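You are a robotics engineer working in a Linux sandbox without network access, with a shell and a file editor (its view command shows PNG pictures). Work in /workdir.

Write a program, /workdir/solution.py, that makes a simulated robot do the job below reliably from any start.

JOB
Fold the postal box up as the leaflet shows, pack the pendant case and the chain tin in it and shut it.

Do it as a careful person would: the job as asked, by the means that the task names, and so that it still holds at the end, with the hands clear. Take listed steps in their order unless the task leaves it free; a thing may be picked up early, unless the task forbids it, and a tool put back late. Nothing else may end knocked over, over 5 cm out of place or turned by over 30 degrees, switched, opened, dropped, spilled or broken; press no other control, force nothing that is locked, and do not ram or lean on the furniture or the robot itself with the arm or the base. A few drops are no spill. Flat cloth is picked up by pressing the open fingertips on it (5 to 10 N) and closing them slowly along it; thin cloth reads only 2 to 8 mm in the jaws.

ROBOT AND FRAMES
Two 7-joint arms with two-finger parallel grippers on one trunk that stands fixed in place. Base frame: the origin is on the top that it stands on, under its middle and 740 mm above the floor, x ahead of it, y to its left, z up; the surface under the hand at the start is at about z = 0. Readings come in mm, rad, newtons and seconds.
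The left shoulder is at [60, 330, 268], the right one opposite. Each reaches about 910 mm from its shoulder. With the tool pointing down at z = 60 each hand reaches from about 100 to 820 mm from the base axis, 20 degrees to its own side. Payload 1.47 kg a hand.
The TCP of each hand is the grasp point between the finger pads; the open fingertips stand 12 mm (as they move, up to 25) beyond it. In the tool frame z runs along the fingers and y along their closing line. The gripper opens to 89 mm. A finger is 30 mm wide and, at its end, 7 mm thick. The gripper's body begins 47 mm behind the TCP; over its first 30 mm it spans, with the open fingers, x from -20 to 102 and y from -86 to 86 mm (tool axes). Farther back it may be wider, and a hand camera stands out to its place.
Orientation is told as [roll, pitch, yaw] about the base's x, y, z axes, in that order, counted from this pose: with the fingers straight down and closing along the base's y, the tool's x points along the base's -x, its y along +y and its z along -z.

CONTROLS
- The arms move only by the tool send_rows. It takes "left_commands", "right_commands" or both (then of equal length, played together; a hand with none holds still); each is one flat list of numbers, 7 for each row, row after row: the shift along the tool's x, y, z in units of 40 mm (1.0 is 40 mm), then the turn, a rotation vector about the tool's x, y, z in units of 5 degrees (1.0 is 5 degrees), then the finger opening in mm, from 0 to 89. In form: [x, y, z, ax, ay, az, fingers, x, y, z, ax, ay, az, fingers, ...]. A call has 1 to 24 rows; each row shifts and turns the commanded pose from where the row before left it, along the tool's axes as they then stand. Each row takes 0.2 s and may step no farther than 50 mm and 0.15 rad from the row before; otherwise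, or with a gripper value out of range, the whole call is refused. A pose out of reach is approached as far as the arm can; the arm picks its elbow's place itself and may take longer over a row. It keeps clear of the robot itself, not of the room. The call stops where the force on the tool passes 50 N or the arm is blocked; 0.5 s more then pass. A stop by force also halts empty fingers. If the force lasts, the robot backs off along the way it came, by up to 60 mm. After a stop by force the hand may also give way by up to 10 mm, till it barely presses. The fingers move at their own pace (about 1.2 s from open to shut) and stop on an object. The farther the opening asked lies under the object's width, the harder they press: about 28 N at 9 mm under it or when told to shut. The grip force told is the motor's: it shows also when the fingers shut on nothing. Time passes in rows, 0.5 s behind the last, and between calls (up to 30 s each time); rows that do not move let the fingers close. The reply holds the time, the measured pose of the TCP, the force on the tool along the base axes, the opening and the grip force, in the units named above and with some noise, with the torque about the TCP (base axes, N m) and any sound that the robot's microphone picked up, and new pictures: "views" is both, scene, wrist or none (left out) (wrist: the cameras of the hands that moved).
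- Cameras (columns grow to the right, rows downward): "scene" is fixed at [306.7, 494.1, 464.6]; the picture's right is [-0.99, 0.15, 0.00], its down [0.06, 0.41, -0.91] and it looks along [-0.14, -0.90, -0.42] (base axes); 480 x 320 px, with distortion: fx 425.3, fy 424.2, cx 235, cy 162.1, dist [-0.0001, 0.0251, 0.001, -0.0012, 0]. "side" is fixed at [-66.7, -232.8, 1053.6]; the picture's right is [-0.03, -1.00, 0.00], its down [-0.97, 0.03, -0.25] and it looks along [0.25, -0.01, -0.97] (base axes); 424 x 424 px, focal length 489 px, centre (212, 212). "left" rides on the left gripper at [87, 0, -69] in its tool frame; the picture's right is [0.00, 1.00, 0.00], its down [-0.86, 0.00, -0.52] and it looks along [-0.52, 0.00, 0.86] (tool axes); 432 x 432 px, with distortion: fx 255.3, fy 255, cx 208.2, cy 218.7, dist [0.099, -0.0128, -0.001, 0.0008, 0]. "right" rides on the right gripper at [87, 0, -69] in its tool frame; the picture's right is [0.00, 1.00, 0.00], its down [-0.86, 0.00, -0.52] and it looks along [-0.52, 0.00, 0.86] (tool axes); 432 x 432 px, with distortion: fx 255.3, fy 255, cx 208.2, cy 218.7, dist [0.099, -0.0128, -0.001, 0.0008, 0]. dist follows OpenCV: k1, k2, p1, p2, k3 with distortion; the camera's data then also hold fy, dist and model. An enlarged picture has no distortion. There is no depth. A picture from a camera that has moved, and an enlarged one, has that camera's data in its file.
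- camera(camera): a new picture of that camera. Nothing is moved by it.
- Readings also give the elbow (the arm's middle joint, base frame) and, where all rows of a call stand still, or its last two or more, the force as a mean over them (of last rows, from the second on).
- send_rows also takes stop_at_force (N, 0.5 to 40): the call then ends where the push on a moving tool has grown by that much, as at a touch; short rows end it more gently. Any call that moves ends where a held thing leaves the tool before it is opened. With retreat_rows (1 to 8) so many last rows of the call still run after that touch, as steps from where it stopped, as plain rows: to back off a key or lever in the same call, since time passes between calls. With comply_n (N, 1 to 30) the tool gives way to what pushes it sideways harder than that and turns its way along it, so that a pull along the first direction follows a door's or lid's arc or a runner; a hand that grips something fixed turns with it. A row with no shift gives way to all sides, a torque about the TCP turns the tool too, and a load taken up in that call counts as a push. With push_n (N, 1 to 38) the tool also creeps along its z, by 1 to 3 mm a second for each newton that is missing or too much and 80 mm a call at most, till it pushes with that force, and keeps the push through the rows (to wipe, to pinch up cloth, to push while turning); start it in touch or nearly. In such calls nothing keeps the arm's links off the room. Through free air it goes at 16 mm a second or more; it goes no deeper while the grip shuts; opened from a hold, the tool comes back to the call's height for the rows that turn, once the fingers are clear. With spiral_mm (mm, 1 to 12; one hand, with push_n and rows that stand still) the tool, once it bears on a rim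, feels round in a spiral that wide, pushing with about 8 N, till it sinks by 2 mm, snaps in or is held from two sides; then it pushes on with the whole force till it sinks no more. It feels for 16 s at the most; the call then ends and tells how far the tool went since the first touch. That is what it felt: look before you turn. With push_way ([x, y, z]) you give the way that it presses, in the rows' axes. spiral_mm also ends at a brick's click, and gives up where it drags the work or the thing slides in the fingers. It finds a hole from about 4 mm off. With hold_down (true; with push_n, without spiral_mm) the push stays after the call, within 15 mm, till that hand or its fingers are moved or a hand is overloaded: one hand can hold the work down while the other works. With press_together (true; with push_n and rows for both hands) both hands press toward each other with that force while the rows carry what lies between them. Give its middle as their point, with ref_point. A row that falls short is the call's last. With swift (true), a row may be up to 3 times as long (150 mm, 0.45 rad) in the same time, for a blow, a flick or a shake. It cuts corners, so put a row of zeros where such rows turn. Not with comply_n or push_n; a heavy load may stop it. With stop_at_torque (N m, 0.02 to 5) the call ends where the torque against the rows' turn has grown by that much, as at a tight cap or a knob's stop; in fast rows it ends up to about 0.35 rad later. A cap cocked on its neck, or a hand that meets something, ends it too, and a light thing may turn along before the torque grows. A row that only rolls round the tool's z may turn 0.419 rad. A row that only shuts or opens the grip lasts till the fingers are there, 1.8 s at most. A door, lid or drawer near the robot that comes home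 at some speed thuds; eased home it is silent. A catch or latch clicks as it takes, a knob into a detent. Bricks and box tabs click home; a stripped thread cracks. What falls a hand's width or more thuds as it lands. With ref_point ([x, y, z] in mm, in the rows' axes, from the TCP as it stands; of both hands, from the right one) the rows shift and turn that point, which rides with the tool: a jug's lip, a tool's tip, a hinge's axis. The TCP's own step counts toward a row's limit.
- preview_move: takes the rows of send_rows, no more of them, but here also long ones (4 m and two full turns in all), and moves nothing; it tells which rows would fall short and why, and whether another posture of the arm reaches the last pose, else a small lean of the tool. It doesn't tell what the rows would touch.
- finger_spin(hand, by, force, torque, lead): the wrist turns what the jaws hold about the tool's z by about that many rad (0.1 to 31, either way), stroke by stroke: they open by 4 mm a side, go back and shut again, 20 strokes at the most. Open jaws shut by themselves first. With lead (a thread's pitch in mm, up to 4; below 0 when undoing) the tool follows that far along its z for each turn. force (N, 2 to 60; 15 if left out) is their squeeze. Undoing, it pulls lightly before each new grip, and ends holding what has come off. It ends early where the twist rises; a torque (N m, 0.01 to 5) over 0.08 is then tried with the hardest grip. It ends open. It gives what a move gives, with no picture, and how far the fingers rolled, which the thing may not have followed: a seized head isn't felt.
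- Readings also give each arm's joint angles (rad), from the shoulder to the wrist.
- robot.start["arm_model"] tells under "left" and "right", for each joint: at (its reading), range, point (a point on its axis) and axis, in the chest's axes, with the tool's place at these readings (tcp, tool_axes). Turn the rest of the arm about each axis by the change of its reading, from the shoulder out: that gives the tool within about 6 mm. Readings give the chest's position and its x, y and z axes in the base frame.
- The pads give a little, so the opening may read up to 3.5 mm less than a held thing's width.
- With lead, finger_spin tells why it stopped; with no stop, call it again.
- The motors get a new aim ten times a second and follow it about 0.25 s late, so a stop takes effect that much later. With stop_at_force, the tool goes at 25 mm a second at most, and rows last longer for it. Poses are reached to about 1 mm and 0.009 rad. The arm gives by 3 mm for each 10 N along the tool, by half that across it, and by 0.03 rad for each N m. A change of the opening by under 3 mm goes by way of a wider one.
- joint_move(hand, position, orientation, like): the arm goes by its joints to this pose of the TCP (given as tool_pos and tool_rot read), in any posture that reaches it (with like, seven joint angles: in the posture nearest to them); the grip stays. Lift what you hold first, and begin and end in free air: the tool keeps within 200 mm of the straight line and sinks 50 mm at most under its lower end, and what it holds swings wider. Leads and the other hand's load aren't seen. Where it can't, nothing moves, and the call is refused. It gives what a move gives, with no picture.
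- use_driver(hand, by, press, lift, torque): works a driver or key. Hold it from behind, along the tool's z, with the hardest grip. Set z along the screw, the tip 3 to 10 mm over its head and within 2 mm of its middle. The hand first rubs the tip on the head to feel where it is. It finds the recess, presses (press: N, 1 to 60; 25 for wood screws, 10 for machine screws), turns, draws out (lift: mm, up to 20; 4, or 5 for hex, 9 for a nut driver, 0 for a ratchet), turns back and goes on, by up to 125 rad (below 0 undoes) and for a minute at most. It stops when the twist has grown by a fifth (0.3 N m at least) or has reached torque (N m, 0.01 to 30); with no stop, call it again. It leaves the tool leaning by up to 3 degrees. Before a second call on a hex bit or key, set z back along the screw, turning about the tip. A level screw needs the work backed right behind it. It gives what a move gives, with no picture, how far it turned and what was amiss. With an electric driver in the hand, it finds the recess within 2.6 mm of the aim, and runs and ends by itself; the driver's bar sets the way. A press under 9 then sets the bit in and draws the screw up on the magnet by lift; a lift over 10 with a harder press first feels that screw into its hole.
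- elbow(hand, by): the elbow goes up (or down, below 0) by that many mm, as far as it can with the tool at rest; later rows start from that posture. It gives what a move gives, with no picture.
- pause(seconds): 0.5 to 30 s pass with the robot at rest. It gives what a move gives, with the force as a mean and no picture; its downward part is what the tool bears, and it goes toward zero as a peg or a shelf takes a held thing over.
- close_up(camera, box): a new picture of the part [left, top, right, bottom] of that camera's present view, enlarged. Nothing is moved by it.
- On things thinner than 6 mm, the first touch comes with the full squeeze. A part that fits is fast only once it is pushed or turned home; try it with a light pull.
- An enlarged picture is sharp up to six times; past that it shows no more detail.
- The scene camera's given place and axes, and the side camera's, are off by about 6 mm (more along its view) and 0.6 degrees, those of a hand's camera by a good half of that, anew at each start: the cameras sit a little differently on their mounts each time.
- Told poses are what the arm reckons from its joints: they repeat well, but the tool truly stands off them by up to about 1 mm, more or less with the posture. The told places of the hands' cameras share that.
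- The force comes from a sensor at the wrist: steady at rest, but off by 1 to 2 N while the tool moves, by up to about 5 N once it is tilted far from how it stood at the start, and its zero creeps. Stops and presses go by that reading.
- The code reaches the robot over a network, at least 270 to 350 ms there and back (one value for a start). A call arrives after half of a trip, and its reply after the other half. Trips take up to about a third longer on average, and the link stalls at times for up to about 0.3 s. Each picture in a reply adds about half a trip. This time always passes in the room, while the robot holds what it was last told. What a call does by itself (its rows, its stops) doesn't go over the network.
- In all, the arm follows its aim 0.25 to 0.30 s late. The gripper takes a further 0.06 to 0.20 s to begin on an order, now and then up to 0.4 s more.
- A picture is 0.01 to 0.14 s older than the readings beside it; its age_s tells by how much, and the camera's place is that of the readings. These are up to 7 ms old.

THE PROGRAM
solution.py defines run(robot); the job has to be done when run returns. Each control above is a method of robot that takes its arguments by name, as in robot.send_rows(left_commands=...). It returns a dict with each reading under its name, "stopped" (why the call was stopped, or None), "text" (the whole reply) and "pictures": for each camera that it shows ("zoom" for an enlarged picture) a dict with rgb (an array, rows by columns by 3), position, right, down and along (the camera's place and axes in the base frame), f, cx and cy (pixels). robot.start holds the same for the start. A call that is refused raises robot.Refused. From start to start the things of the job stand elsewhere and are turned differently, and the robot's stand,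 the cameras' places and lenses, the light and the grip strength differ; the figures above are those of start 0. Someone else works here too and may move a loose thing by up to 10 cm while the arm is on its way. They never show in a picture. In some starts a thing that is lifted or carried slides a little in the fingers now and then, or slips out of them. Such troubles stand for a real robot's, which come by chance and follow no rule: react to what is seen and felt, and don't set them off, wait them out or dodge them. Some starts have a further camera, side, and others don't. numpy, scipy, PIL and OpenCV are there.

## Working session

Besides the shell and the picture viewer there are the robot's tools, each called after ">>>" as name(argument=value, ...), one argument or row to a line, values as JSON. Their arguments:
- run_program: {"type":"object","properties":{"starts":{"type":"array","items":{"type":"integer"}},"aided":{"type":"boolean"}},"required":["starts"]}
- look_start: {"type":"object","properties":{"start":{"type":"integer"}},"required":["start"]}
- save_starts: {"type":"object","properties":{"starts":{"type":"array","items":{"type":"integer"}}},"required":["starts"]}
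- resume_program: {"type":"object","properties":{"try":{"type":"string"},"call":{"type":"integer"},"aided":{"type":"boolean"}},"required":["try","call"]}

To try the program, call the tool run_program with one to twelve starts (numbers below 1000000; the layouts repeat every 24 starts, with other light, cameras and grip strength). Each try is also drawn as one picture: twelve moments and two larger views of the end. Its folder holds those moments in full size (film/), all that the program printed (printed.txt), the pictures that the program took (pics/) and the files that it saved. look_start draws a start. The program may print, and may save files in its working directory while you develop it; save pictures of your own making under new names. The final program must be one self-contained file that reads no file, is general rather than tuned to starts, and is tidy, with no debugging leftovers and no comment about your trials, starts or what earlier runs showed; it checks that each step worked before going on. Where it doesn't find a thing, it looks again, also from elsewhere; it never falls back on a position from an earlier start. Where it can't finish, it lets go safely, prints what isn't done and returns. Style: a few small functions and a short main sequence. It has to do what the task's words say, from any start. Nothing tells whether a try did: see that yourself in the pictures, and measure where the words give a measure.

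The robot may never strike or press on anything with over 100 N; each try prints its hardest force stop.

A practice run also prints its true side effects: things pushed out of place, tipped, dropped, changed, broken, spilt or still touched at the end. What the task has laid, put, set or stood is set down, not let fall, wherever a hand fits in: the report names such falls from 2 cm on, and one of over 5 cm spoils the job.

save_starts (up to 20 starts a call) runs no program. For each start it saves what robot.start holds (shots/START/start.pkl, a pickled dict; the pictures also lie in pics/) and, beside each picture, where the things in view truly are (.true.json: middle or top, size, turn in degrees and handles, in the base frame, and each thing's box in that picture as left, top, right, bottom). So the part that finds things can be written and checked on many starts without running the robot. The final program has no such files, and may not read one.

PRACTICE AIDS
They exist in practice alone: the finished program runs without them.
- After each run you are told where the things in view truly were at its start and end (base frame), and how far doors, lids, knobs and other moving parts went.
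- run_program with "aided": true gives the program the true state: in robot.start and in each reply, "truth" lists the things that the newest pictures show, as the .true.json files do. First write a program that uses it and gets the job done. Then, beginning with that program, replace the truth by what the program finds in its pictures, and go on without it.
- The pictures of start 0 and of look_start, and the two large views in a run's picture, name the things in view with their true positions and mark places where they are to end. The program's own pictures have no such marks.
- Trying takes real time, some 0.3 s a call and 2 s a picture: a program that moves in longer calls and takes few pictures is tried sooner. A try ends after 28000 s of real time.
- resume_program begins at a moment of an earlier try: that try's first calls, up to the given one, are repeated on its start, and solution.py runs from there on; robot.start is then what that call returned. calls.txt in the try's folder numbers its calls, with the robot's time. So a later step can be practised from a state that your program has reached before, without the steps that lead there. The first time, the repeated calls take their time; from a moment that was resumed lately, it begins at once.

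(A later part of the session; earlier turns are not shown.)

```bash
cd /workdir; ls; wc -l src/*.py
```

```text
__pycache__
build.py
carve.pkl
carve.py
carve2.py
comp.py
dry.py
dry2.py
ed.py
g.py
geo.py
lay.py
lg.sh
lib0.py
ortho.py
ov.py
pics
pl.py
prog.py
proto19.py
rec.py
resume.txt
runs
shots
solution.py
sph.py
src
start0
sv.py
t_blk.py
t_d2.py
t_d3.py
t_dbg.py
t_hold.py
t_i.py
t_i2.py
t_l.py
t_m2.py
t_map.py
t_plan.py
t_room.py
t_see.py
t_survey.py
t_v.py
tail.py
tools.py
v
  189 src/1_arm.py
   77 src/2_box.py
  170 src/3_see.py
  152 src/4_room.py
  397 src/5_steps.py
  242 src/6_plan.py
  171 src/7_drive.py
   95 src/8_route.py
  312 src/9_job.py
 1805 total
```

```bash
cd /workdir; cat src/5_steps.py
```

```text
# ---------------------------------------------------------------- the steps, in the frame of the box

HOVER = 115.0
PAD = 15.5
# The outer profile of a finger: thickness against distance from its end.
FINGER = np.array([(0, 0), (3, 0), (6, 3), (13, 10), (13, 40)], float)
SIDE_NAME = {1: "right", -1: "left"}


def above(pose, height=HOVER):
    return pose.moved(UP * (height - pose.tip[2]))


def on_card(spot, axes, height=CARD):
    """Shut fingers whose lowest edge rests on a level surface."""
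    return Pose(np.r_[spot[:2], height + abs(axes[2, 0]) * 15 + abs(axes[2, 1]) * 3.5], axes)


def hold(hand, pose, load):
    hand.move([above(pose)])
    hand.move([pose.moved(UP * 8)], step=25)
    hand.tare()
    hand.move([pose, pose.bearing(0.75 * load)], step=4)
    hand.check_support(load[2] / 3 - 3)
    hand.press(load)


def let_go(hand, pose):
    hand.move([pose.moved(UP), pose.moved(UP * 12)], step=8)
    hand.move([pose.moved(UP * 12 - pose.axes[:, 2] * 100)])


def hold_behind(hand, crease, out, distance, lean, toward, camera):
    """Presses the blank down in line with a fold; the headings count from the one away from the fold."""
    pose = on_card(crease - heading(out) * distance, tool(out + 180 + camera, lean, out + 180 + toward))
    hold(hand, pose, UP * 32 - heading(out) * 4)
    return pose


def lift_edge(hand, crease, out, width, preload, angle, sag=0.0):
    """Raises a panel, unless it is up already, by the friction of a fingertip pressed against its edge;
    a panel that bends gets shorter by `sag` mm a degree. Returns the pose function of that fingertip:
    distance from the crease, and height."""
    outward = heading(out)

    def at(distance, height):
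        return Pose(crease + outward * (distance + PAD) + UP * height, tool(out))

    def lifting(a):
        radial, tangent = outward * cos(a) + UP * sin(a), UP * cos(a) - outward * sin(a)
        reach = width - sag * a
        return at(reach * cos(a) + 1.5 * sin(a), table + reach * sin(a)).moved(extra).bearing(radial * preload - tangent * 210 / width)

    hand.move([at(width + 8, HOVER)])
    for _ in range(3):
        hand.move([at(width + 8, 10)], step=25)
        hand.tare()
        hand.move([at(width + 8, 0).bearing(UP * 5)], step=4)
        tip, force = hand.feel()
        table, load = tip[2] - (force[2] < 1.5), UP * 2.5 + outward * preload
        hand.move([at(width + 4, table).bearing(UP * 2.5), at(width, table).bearing(UP * 2.5 + outward * 1.5),
                   at(width, table).bearing(load)], step=4)
        extra = hand.press(load + outward)
        error, _, ridden = (hand.feel()[0] - at(width, table).tip) @ tool(out) * [1, 1, -1]
        if error > 7 or table > 2.5 or ridden > 2:
            raise Upset("the fingertip missed the edge")
        if error < -7:
            hand.move([at(width + 6, 3)], step=8)
            return at
        hand.move([lifting(a) for a in np.linspace(0, angle, 9)[1:]], step=max(6, width / 10))
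        carried = np.linalg.norm(hand.feel()[1]) > 2.5
        crease = crease + outward * error
        hand.move([at(width * cos(angle) + 7, width * sin(angle) - 4), at(width + 6, width * sin(angle) - 12)], step=12)
        if carried:
            return at
        preload += 1.5
    raise Upset("the edge slips off the fingertip")


def stand_up(hand, crease, out, width):
    """Lifts a short panel, gets under it and pushes it upright."""
    at, outward = lift_edge(hand, crease, out, width, 11, 38), heading(out)
    hand.move([at(width + 6, 3), at(width - 1, 3).bearing(outward * 7), at(width * 0.92, 12).bearing(outward * 7),
               at(width * 0.75, 21).bearing(outward * 5), at(width * 0.4, 25), at(0, 26)], step=6)
    return at


def overfold(hand, at, out, radius, angle, last_load):
    """Bends an upright panel on, so that it springs back to upright."""
    arc = [at(radius * cos(a) - 1.5 * sin(a), 1.5 + radius * sin(a) - 1.5 * cos(a)) for a in np.r_[125:angle:15, angle]]
    hand.move([pose.bearing(heading(out) * 2 + UP * 2) for pose in arc[:-1]] + [arc[-1].bearing(last_load)], step=6)


def fold_side(work, aid, side, along, **holding):
    out = 90 - 90 * side
    crease = np.array([86.5 * side, along, 0])
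    held = hold_behind(aid, crease, out, **holding)
    at = stand_up(work, crease, out, 51.5)
    overfold(work, at, out, 38, 151, heading(out) * 4 + UP * 12)
    work.wait(9)
    work.move([at(30, 26), at(30, HOVER)], step=15)
    let_go(aid, held)


def pinch(hand, pose, opening):
    hand.move([above(pose.opened(opening))])
    hand.move([above(pose.opened(opening), 65)])
    hand.move([pose.opened(opening)], step=12)
    hand.grip(0)


def unpinch(hand, pose, opening):
    hand.grip(opening)
    hand.move([above(pose.opened(opening))], step=25)


def fold_ear(work, aid, side, end, lean, camera):
    """One hand pinches the side while the other sweeps its ear round, nearly flat against it."""
    held = Pose(np.array([86.5 * side, (22 * sin(lean) / cos(lean) - 46) * end, 30]), tool(-90 * end, lean, -90 * end))
    axes = tool(90 * end + camera, 8, 90 * end)

    def behind(angle, gap=0):
        ear = np.array([-side * sin(angle), end * cos(angle), 0])
        ahead = np.array([-side * cos(angle), -end * sin(angle), 0])
        back = gap + 1.5 + 13 * abs(ahead @ axes[:, 1]) + PAD * abs(ahead @ axes[:, 0])
        return Pose(np.array([86.5 * side, 68.3 * end, 16]) + 38 * ear - back * ahead, axes)

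    pinch(aid, held, 50)
    work.move([above(behind(-95))])
    work.move([above(behind(-95), 65)])
    work.move([behind(-95)], step=12)
    work.check_free()
    work.move([behind(a) for a in np.r_[-75, -55, -30:170:15, 170]], step=7)
    work.move([behind(a) for a in range(150, 45, -15)], step=12)
    work.move([above(behind(60))], step=25)
    unpinch(aid, held, 50)


def raise_front(work, aid, flip, slant, lean, camera):
    """The far edge is lifted a little; then the pad of a slanting finger gets under the wall and stands it up."""
    crease, outward = np.array([0, -71.6, 0]), heading(-90)

    def at(distance, height, part=1.0):
        tip = crease + outward * (distance - 38 * cos(slant)) + UP * (height + 38 * sin(slant))
        return Pose(tip, tool(-90 + (flip + 90) * part, slant * part, -90), 76)

    def under(angle):
        radial, tangent = outward * cos(angle) + UP * sin(angle), UP * cos(angle) - outward * sin(angle)
        ramp = max(90 - slant, angle)
        spot = 53 * radial - 1.5 * tangent + UP * 1.5 - 10 * (outward * cos(ramp) + UP * sin(ramp))
        return at(spot @ outward, spot[2]).bearing(radial * 2 - tangent * 5)

    held = hold_behind(aid, crease, -90, 107.6, lean, 0, camera)
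    lift_edge(work, crease, -90, 107.4, 8, 42, sag=0.06)
    work.move([at(150, 70, 1 / 3), at(135, 70, 2 / 3), at(118, 60)])
    work.move([at(118, 5)], step=20)
    work.move([at(60, 4)] + [under(angle) for angle in (15, 25, 35, 45, 55, 70, 80, 89)], step=6)
    away = under(55).moved(-110 * under(55).axes[:, 2])
    work.move([under(70).moved(0), under(55).moved(0), away], step=15)
    let_go(aid, held)


def roll_front(work, aid, flip, lean, camera):
    """Open fingers roll the inner wall over the ears, pinch the double wall and press its tabs home.
    The pinch strokes upward, which eases the tabs over the floor."""

    def at(inward, height, tilt, grip):
        tip = np.array([0, -71.6 + inward - grip / 2 * cos(tilt), height - grip / 2 * sin(tilt)])
        return Pose(tip, tool(flip, tilt, -90), grip)

    def along(angle):
        return np.array([-cos(angle), sin(angle)])

    def touching(wall, bend, distance):
        normal = along(wall + bend + 90)
        profile = FINGER @ [[cos(25), sin(25)], [-sin(25), cos(25)]]
        spot = [0, 1.5] + 51.6 * along(wall) + 6.8 * along(wall + 0.7 * bend) + distance * along(wall + bend) - 1.5 * normal
        return at(*(spot - profile[np.argmax(profile @ normal)]), 25, 50)

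    held = hold_behind(aid, np.array([0, -71.6, 0]), -90, 107.6, lean, 0, camera)
    work.move([above(at(-112, 60, 25, 50), 150)])
    work.move([at(-112, 60, 25, 50)], step=25)
    roll = (45, 15, 34), (58, 18, 34), (70, 22, 34), (80, 28, 34), (84, 42, 37), (82, 58, 40), (81, 74, 41), (80, 90, 41)
    work.move([touching(*angles) for angles in roll] + [at(37, 52, 20, 48), at(35, 40, 14, 44)], step=5, swing=2.3)
    nearer = held.moved([0, -29, 0])
    aid.move([held.moved(UP * 5), nearer.moved(UP * 5), nearer], step=10)
    aid.move([nearer.bearing(UP * 28)], step=4)
    aid.press(UP * 28)
    work.move([at(31, 30, 9, 37), at(28, 20, 4, 33), at(27, 9, 0, 29)], step=5, swing=2.3)
    wall = Pose(np.array([0, -68.2, 16]), tool(flip))
    for _ in range(4):
        work.move([wall.moved([0, 6, -6]), wall.bearing([0, 5, -9])], step=1.6)
        if work.width() < 12:
            break
        work.grip(work.width() + 5)
        work.move([at(work.width() - 3, 9, 0, work.width())], step=5)
    work.move([wall], step=4)
    work.grip(0)
    work.check_width(12, 6)
    let_go(aid, nearer)
    work.move([wall.moved(-2 * UP).bearing(UP * 12)], step=4)
    work.grip(30)
    work.move([above(wall.opened(30), 75)], step=25)
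    top = Pose(np.array([0, -66, WALL_TOP]), tool(flip))
    work.grip(0)
    work.move([top.moved(UP * 7)])
    work.move([top, top.bearing(UP * 28)], step=2.5)
    work.move([top.moved(UP * 2), above(top)], step=15)


def fold_wing(work, aid, side, **holding):
    out = 90 - 90 * side
    crease = np.array([82 * side, 202, 0])
    held = hold_behind(aid, crease, out, **holding)
    at = stand_up(work, crease, out, 43)
    overfold(work, at, out, 33, 168, heading(out) + UP * 4)
    work.wait(2)
    work.move([at(-10, 35), at(25, 35), at(25, HOVER)], step=15)
    let_go(aid, held)


def fold_flap(work, aid, **holding):
    """The flap is bent only to upright: what springs back of it keeps the lid shut."""
    crease = np.array([0, 255.7, 0])
    held = hold_behind(aid, crease, 90, **holding)
    at = stand_up(work, crease, 90, 42.8)
    work.move([at(35, 26), at(35, HOVER)], step=15)
    let_go(aid, held)


def front_edge(inward, height, lean):
    """Shut fingers that lean out over the front wall, given by their inner edge."""
    axes = tool(-90, lean, -90)
    return Pose(np.array([0, inward, height]) + PAD * axes[:, 0], axes)


def raise_back(work, aid, side, **holding):
    """Swings the back wall up by a wing of the lid, pulling a little so that the lid stays in line with it."""

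    def wing(angle, grip, back=0):
        axes = tool(90, 30 - angle * 0.8, 90)
        radial, tangent = np.array([0, cos(angle), sin(angle)]), np.array([0, -sin(angle), cos(angle)])
        tip = np.array([81 * side, 71.6, 1.5]) + 131 * radial + PAD * tangent - back * axes[:, 2]
        return Pose(tip, axes, grip, -2.5 * (radial + tangent) * (grip == 0))

    held = hold_behind(aid, np.array([0, 71.6, 0]), 90, **holding)
    work.move([above(wing(0, 36, 55))])
    work.move([wing(0, 36, 55)])
    work.move([wing(0, 36)], step=10)
    work.grip(0)
    work.check_width(4, 2.5)
    work.move([wing(a, 0) for a in range(5, 76, 5)], step=10)
    work.move([wing(a, 0).moved(0) for a in (65, 55, 42)], step=15)
    work.grip(36)
    work.move([wing(42, 36, 90)], step=20)
    let_go(aid, held)


def shut_lid(work, aid, flip):
    """One hand brings the lid over and straddles the back corner; the other tucks the flap in."""
    back_crease, lid_crease = np.array([71.6, 1.5]), np.array([71.6, 52.6])

    def at(spot, lean):
        return Pose(np.array([0, spot[0] + 40 * cos(lean), spot[1] - 40 * sin(lean)]), tool(flip, lean, 90), 80)

    def under(crease, distance, angle):
        normal = np.array([sin(angle), -cos(angle)])
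        profile = FINGER[:4] @ [[-cos(38), sin(38)], [sin(38), cos(38)]]
        touching = profile[3 if angle < 60 else np.argmin(profile @ normal)]
        return at(crease + distance * heading(angle)[:2] + 1.5 * normal - touching, 38)

    def lid(ajar, load=(0, 0, 0)):
        lean = min(38, ajar + 15)
        spot = 73.6 - 80 * cos(lean)
        return at((spot, 52.6 + (1.5 + (71.6 - spot) * sin(ajar)) / cos(ajar)), lean).bearing(load)

    def flap(ajar, bend, distance, lean, load=(0, 0, 0)):
        a, b = 180 - ajar, 180 - ajar + bend
        spot = lid_crease + 133.1 * heading(a)[:2] + distance * heading(b)[:2] + 1.5 * heading(b - 90)[:2]
        return front_edge(*spot, lean).bearing(load)

    held = front_edge(-70.2 + 31 * cos(35), WALL_TOP + 31 * sin(35), 35)
    hold(aid, held, np.array([0, -1, 22]))
    work.move([above(under(back_crease, 250, 30), 215)])
    work.move([under(back_crease, *spot) for spot in ((250, 30), (195, 27), (171, 30))], step=15)
    work.move([under(back_crease, *spot) for spot in ((171, 42), (166, 55), (158, 68), (152, 82))]
              + [under(lid_crease, *spot) for spot in ((100, 97), (97, 112))], step=10)
    work.move([under(lid_crease, 93, 127), under(lid_crease, 88, 137)], step=6)
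    aid.move([held, held.moved(UP * 4), front_edge(-115, 80, 35), front_edge(-120, 125, 35)], step=10)
    work.move([lid(32, (0, 1, 2)), lid(25, (0, 1, 2))], step=5)
    aid.move([flap(25, 25, 36, 35)], step=10)
    aid.move([flap(25, 45, 34, 35), flap(25, 62, 33, 33, (0, -1, 1)), flap(25, 80, 33, 28, (0, -3, 1))], step=5)
    tuck = (0, -3, 0)
    work.move([lid(24, (0, 2, 1))], step=4, partner=[flap(24, 95, 33, 22, tuck), flap(24, 108, 33, 15, tuck)])
    work.move([lid(19, (0, 2.5, 2))], step=3, partner=[flap(19, 108, 29, 15, tuck)])
    work.move([lid(14, (0, 2.5, 4))], step=3, partner=[flap(14, 104, 17, 15, tuck)])
    work.move([lid(12, (0, 0, 3))], step=4, partner=[front_edge(-80, 70, 15)])
    aid.move([front_edge(-110, HOVER, 15)], step=20)
    work.move([lid(ajar, (0, 1, 5)) for ajar in (8, 4, 2)], step=3)
    work.move([lid(3), at((2, 66), 15), at((20, 130), 15)], step=8)


def press_lid(work, aid, camera):
    """A fingertip that bridges lid and front wall brings the lid down flush."""
    pose = Pose(np.array([0, -60, WALL_TOP]), tool(camera))
    work.move([above(pose)])
    work.move([pose.moved(UP * 22)], step=20)
    work.move([pose, pose.bearing(UP * 16)], step=3)
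    work.move([pose.moved(UP * 3), above(pose)], step=15)


def grasp(spot, floor, camera, lean, width):
    """Fingers that hold a thing which lies on this floor."""
    return on_card(spot, tool(camera, lean, camera), floor + 4)._replace(grip=width)


def pick_up(work, aid, floor, **grasping):
    pose = grasp((0, 0), floor, **grasping)
    wide = pose.opened(pose.grip + 24)
    work.move([above(wide)])
    work.move([wide.moved(UP * 24)], step=20)
    work.lower(wide)
    excess = work.feel()[0][2] - pose.tip[2]
    if excess > 12:
        raise Upset("a finger came down on something")
    work.move([wide.moved(UP * max(excess - 2, 0))])
    work.clasp(pose.grip)
    work.move([above(pose, 80)], step=15)
    work.check_width(pose.grip, 6)


def set_down(work, aid, spot, floor, **grasping):
    """Lowers a held thing till it lies on the floor, and lets it go."""
    pose = grasp(spot, floor, **grasping)
    work.move([above(pose, 85)])
    work.move([pose.moved(UP * 22)], step=15)
    work.lower(pose.moved(-6 * UP))
    work.check_width(pose.grip, 6)
    work.grip(pose.grip + 14)
    work.move([above(pose.opened(pose.grip + 14))], step=20)


def drag(work, aid, pose, places):
    """A fingertip pressed on the flat blank draws it along, though not all the way."""
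    hold(work, pose, UP * 8)
    work.move([pose.seen_from(place).bearing(UP * 8 - 4 * unit(places[-1])) for place in places], step=12)
    work.move([above(pose.seen_from(places[-1]))], step=20)


def slide(work, aid, pose, places):
    """Takes the box through these places by a wall that stands."""
    pinch(work, pose, 45)
    work.check_width(7, 5.5)
    work.move([pose.moved(UP / 2).seen_from(place) for place in places], step=16, swing=4)
    unpinch(work, pose.seen_from(places[-1]), 45)


# A step has ways to be done, the angles that it leaves, the least angles that show it done,
# and the angles that cannot change any more once it is done.
Step = namedtuple("Step", "name act options result proof locks thing", defaults=({}, None))
STEEP = [dict(lean=lean, camera=0) for lean in (27, 35)]


def varied(options, **choices):
    return [{**option, **dict(zip(choices, values))} for values in product(*choices.values()) for option in options]


def holds(*distances):
    leans = [dict(lean=lean, toward=toward) for lean, toward in ((20, 0), (0, 0), (22, 45), (22, -45), (25, 85), (25, -85), (32, 0))]
    return varied(leans, distance=distances, camera=(0, 45, -45, 90, -90, 130, -130))


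def packing(thing):
    """The step that puts a thing into the box, by the grasps that fit between its walls."""
    spot, walls = (38 * thing.slot, 2), box_points({"left side": 90, "right side": 90, "front wall": 90, "wall top": 90, "inner wall": 90})
    grasps = varied([dict(width=thing.width)], lean=(0, -15, 12, -28, 20, 26), camera=(0, 180) if len(thing.yaws) > 1 else (0, 180, 30, -30, 150, -150))
    grasps = [way for way in grasps if gaps_between(hand_at(grasp(spot, CARD, **way)), (walls, np.zeros(len(walls)))).min() > 2]
    return Step(thing.name, partial(set_down, spot=spot, floor=CARD), grasps, {}, {}, thing=thing)


SIDES = [Step(f"{name} side", partial(fold_side, side=side), varied(holds(108, 130), along=(0, 35, -35)),
              {f"{name} side": 90, f"{name} front ear": -25, f"{name} back ear": -25}, {f"{name} side": 78}) for side, name in SIDE_NAME.items()]
EARS = [Step(f"{name} {word} ear", partial(fold_ear, side=side, end=end), varied([{}], lean=(15, 25), camera=(0, 30, -30, 60, -60)),
             {f"{name} {word} ear": 85}, {f"{name} {word} ear": 50})
        for side, name in SIDE_NAME.items() for end, word in ((-1, "front"), (1, "back"))]
FRONT = Step("front wall", raise_front, varied(STEEP, flip=(0, -180), slant=(35, 28)), {"front wall": 45, "wall top": 14, "inner wall": 2}, {"front wall": 28})
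ROLL = Step("inner wall", roll_front, varied(STEEP, flip=(0, 180)), {"front wall": 90, "wall top": 90, "inner wall": 90},
            {"front wall": 75, "wall top": 40, "inner wall": 60},
            {"front wall": 89.5, "wall top": 93, "inner wall": 86, **{f"{name} {part}": 90 for name in HANDS for part in ("side", "front ear")}})
WINGS = [Step(f"{name} wing", partial(fold_wing, side=side), holds(110, 128), {f"{name} wing": 90}, {f"{name} wing": 78})
         for side, name in SIDE_NAME.items()]
FLAP = Step("flap", fold_flap, holds(80, 100), {"flap": 45}, {"flap": 28})
BACK = Step("back wall", raise_back, varied(holds(62, 82), side=(1, -1)), {"back wall": 29}, {"back wall": 18})
SHUT = Step("lid", shut_lid, varied([{}], flip=(0, 180)), {"back wall": 87, "lid": 91, "flap": 88}, {"back wall": 78, "lid": 78},
            {"flap": 88, **{f"{name} {part}": 90 for name in HANDS for part in ("wing", "back ear")}})
FLUSH = Step("lid's edge", press_lid, varied([{}], camera=(-90, 90, -60, -120, 60, 120)), {"lid": 92}, {"lid": 86})
STAGES = [SIDES, EARS, [FRONT], [ROLL], WINGS + [FLAP], [BACK], [packing(thing) for thing in THINGS], [SHUT], [FLUSH]]
```

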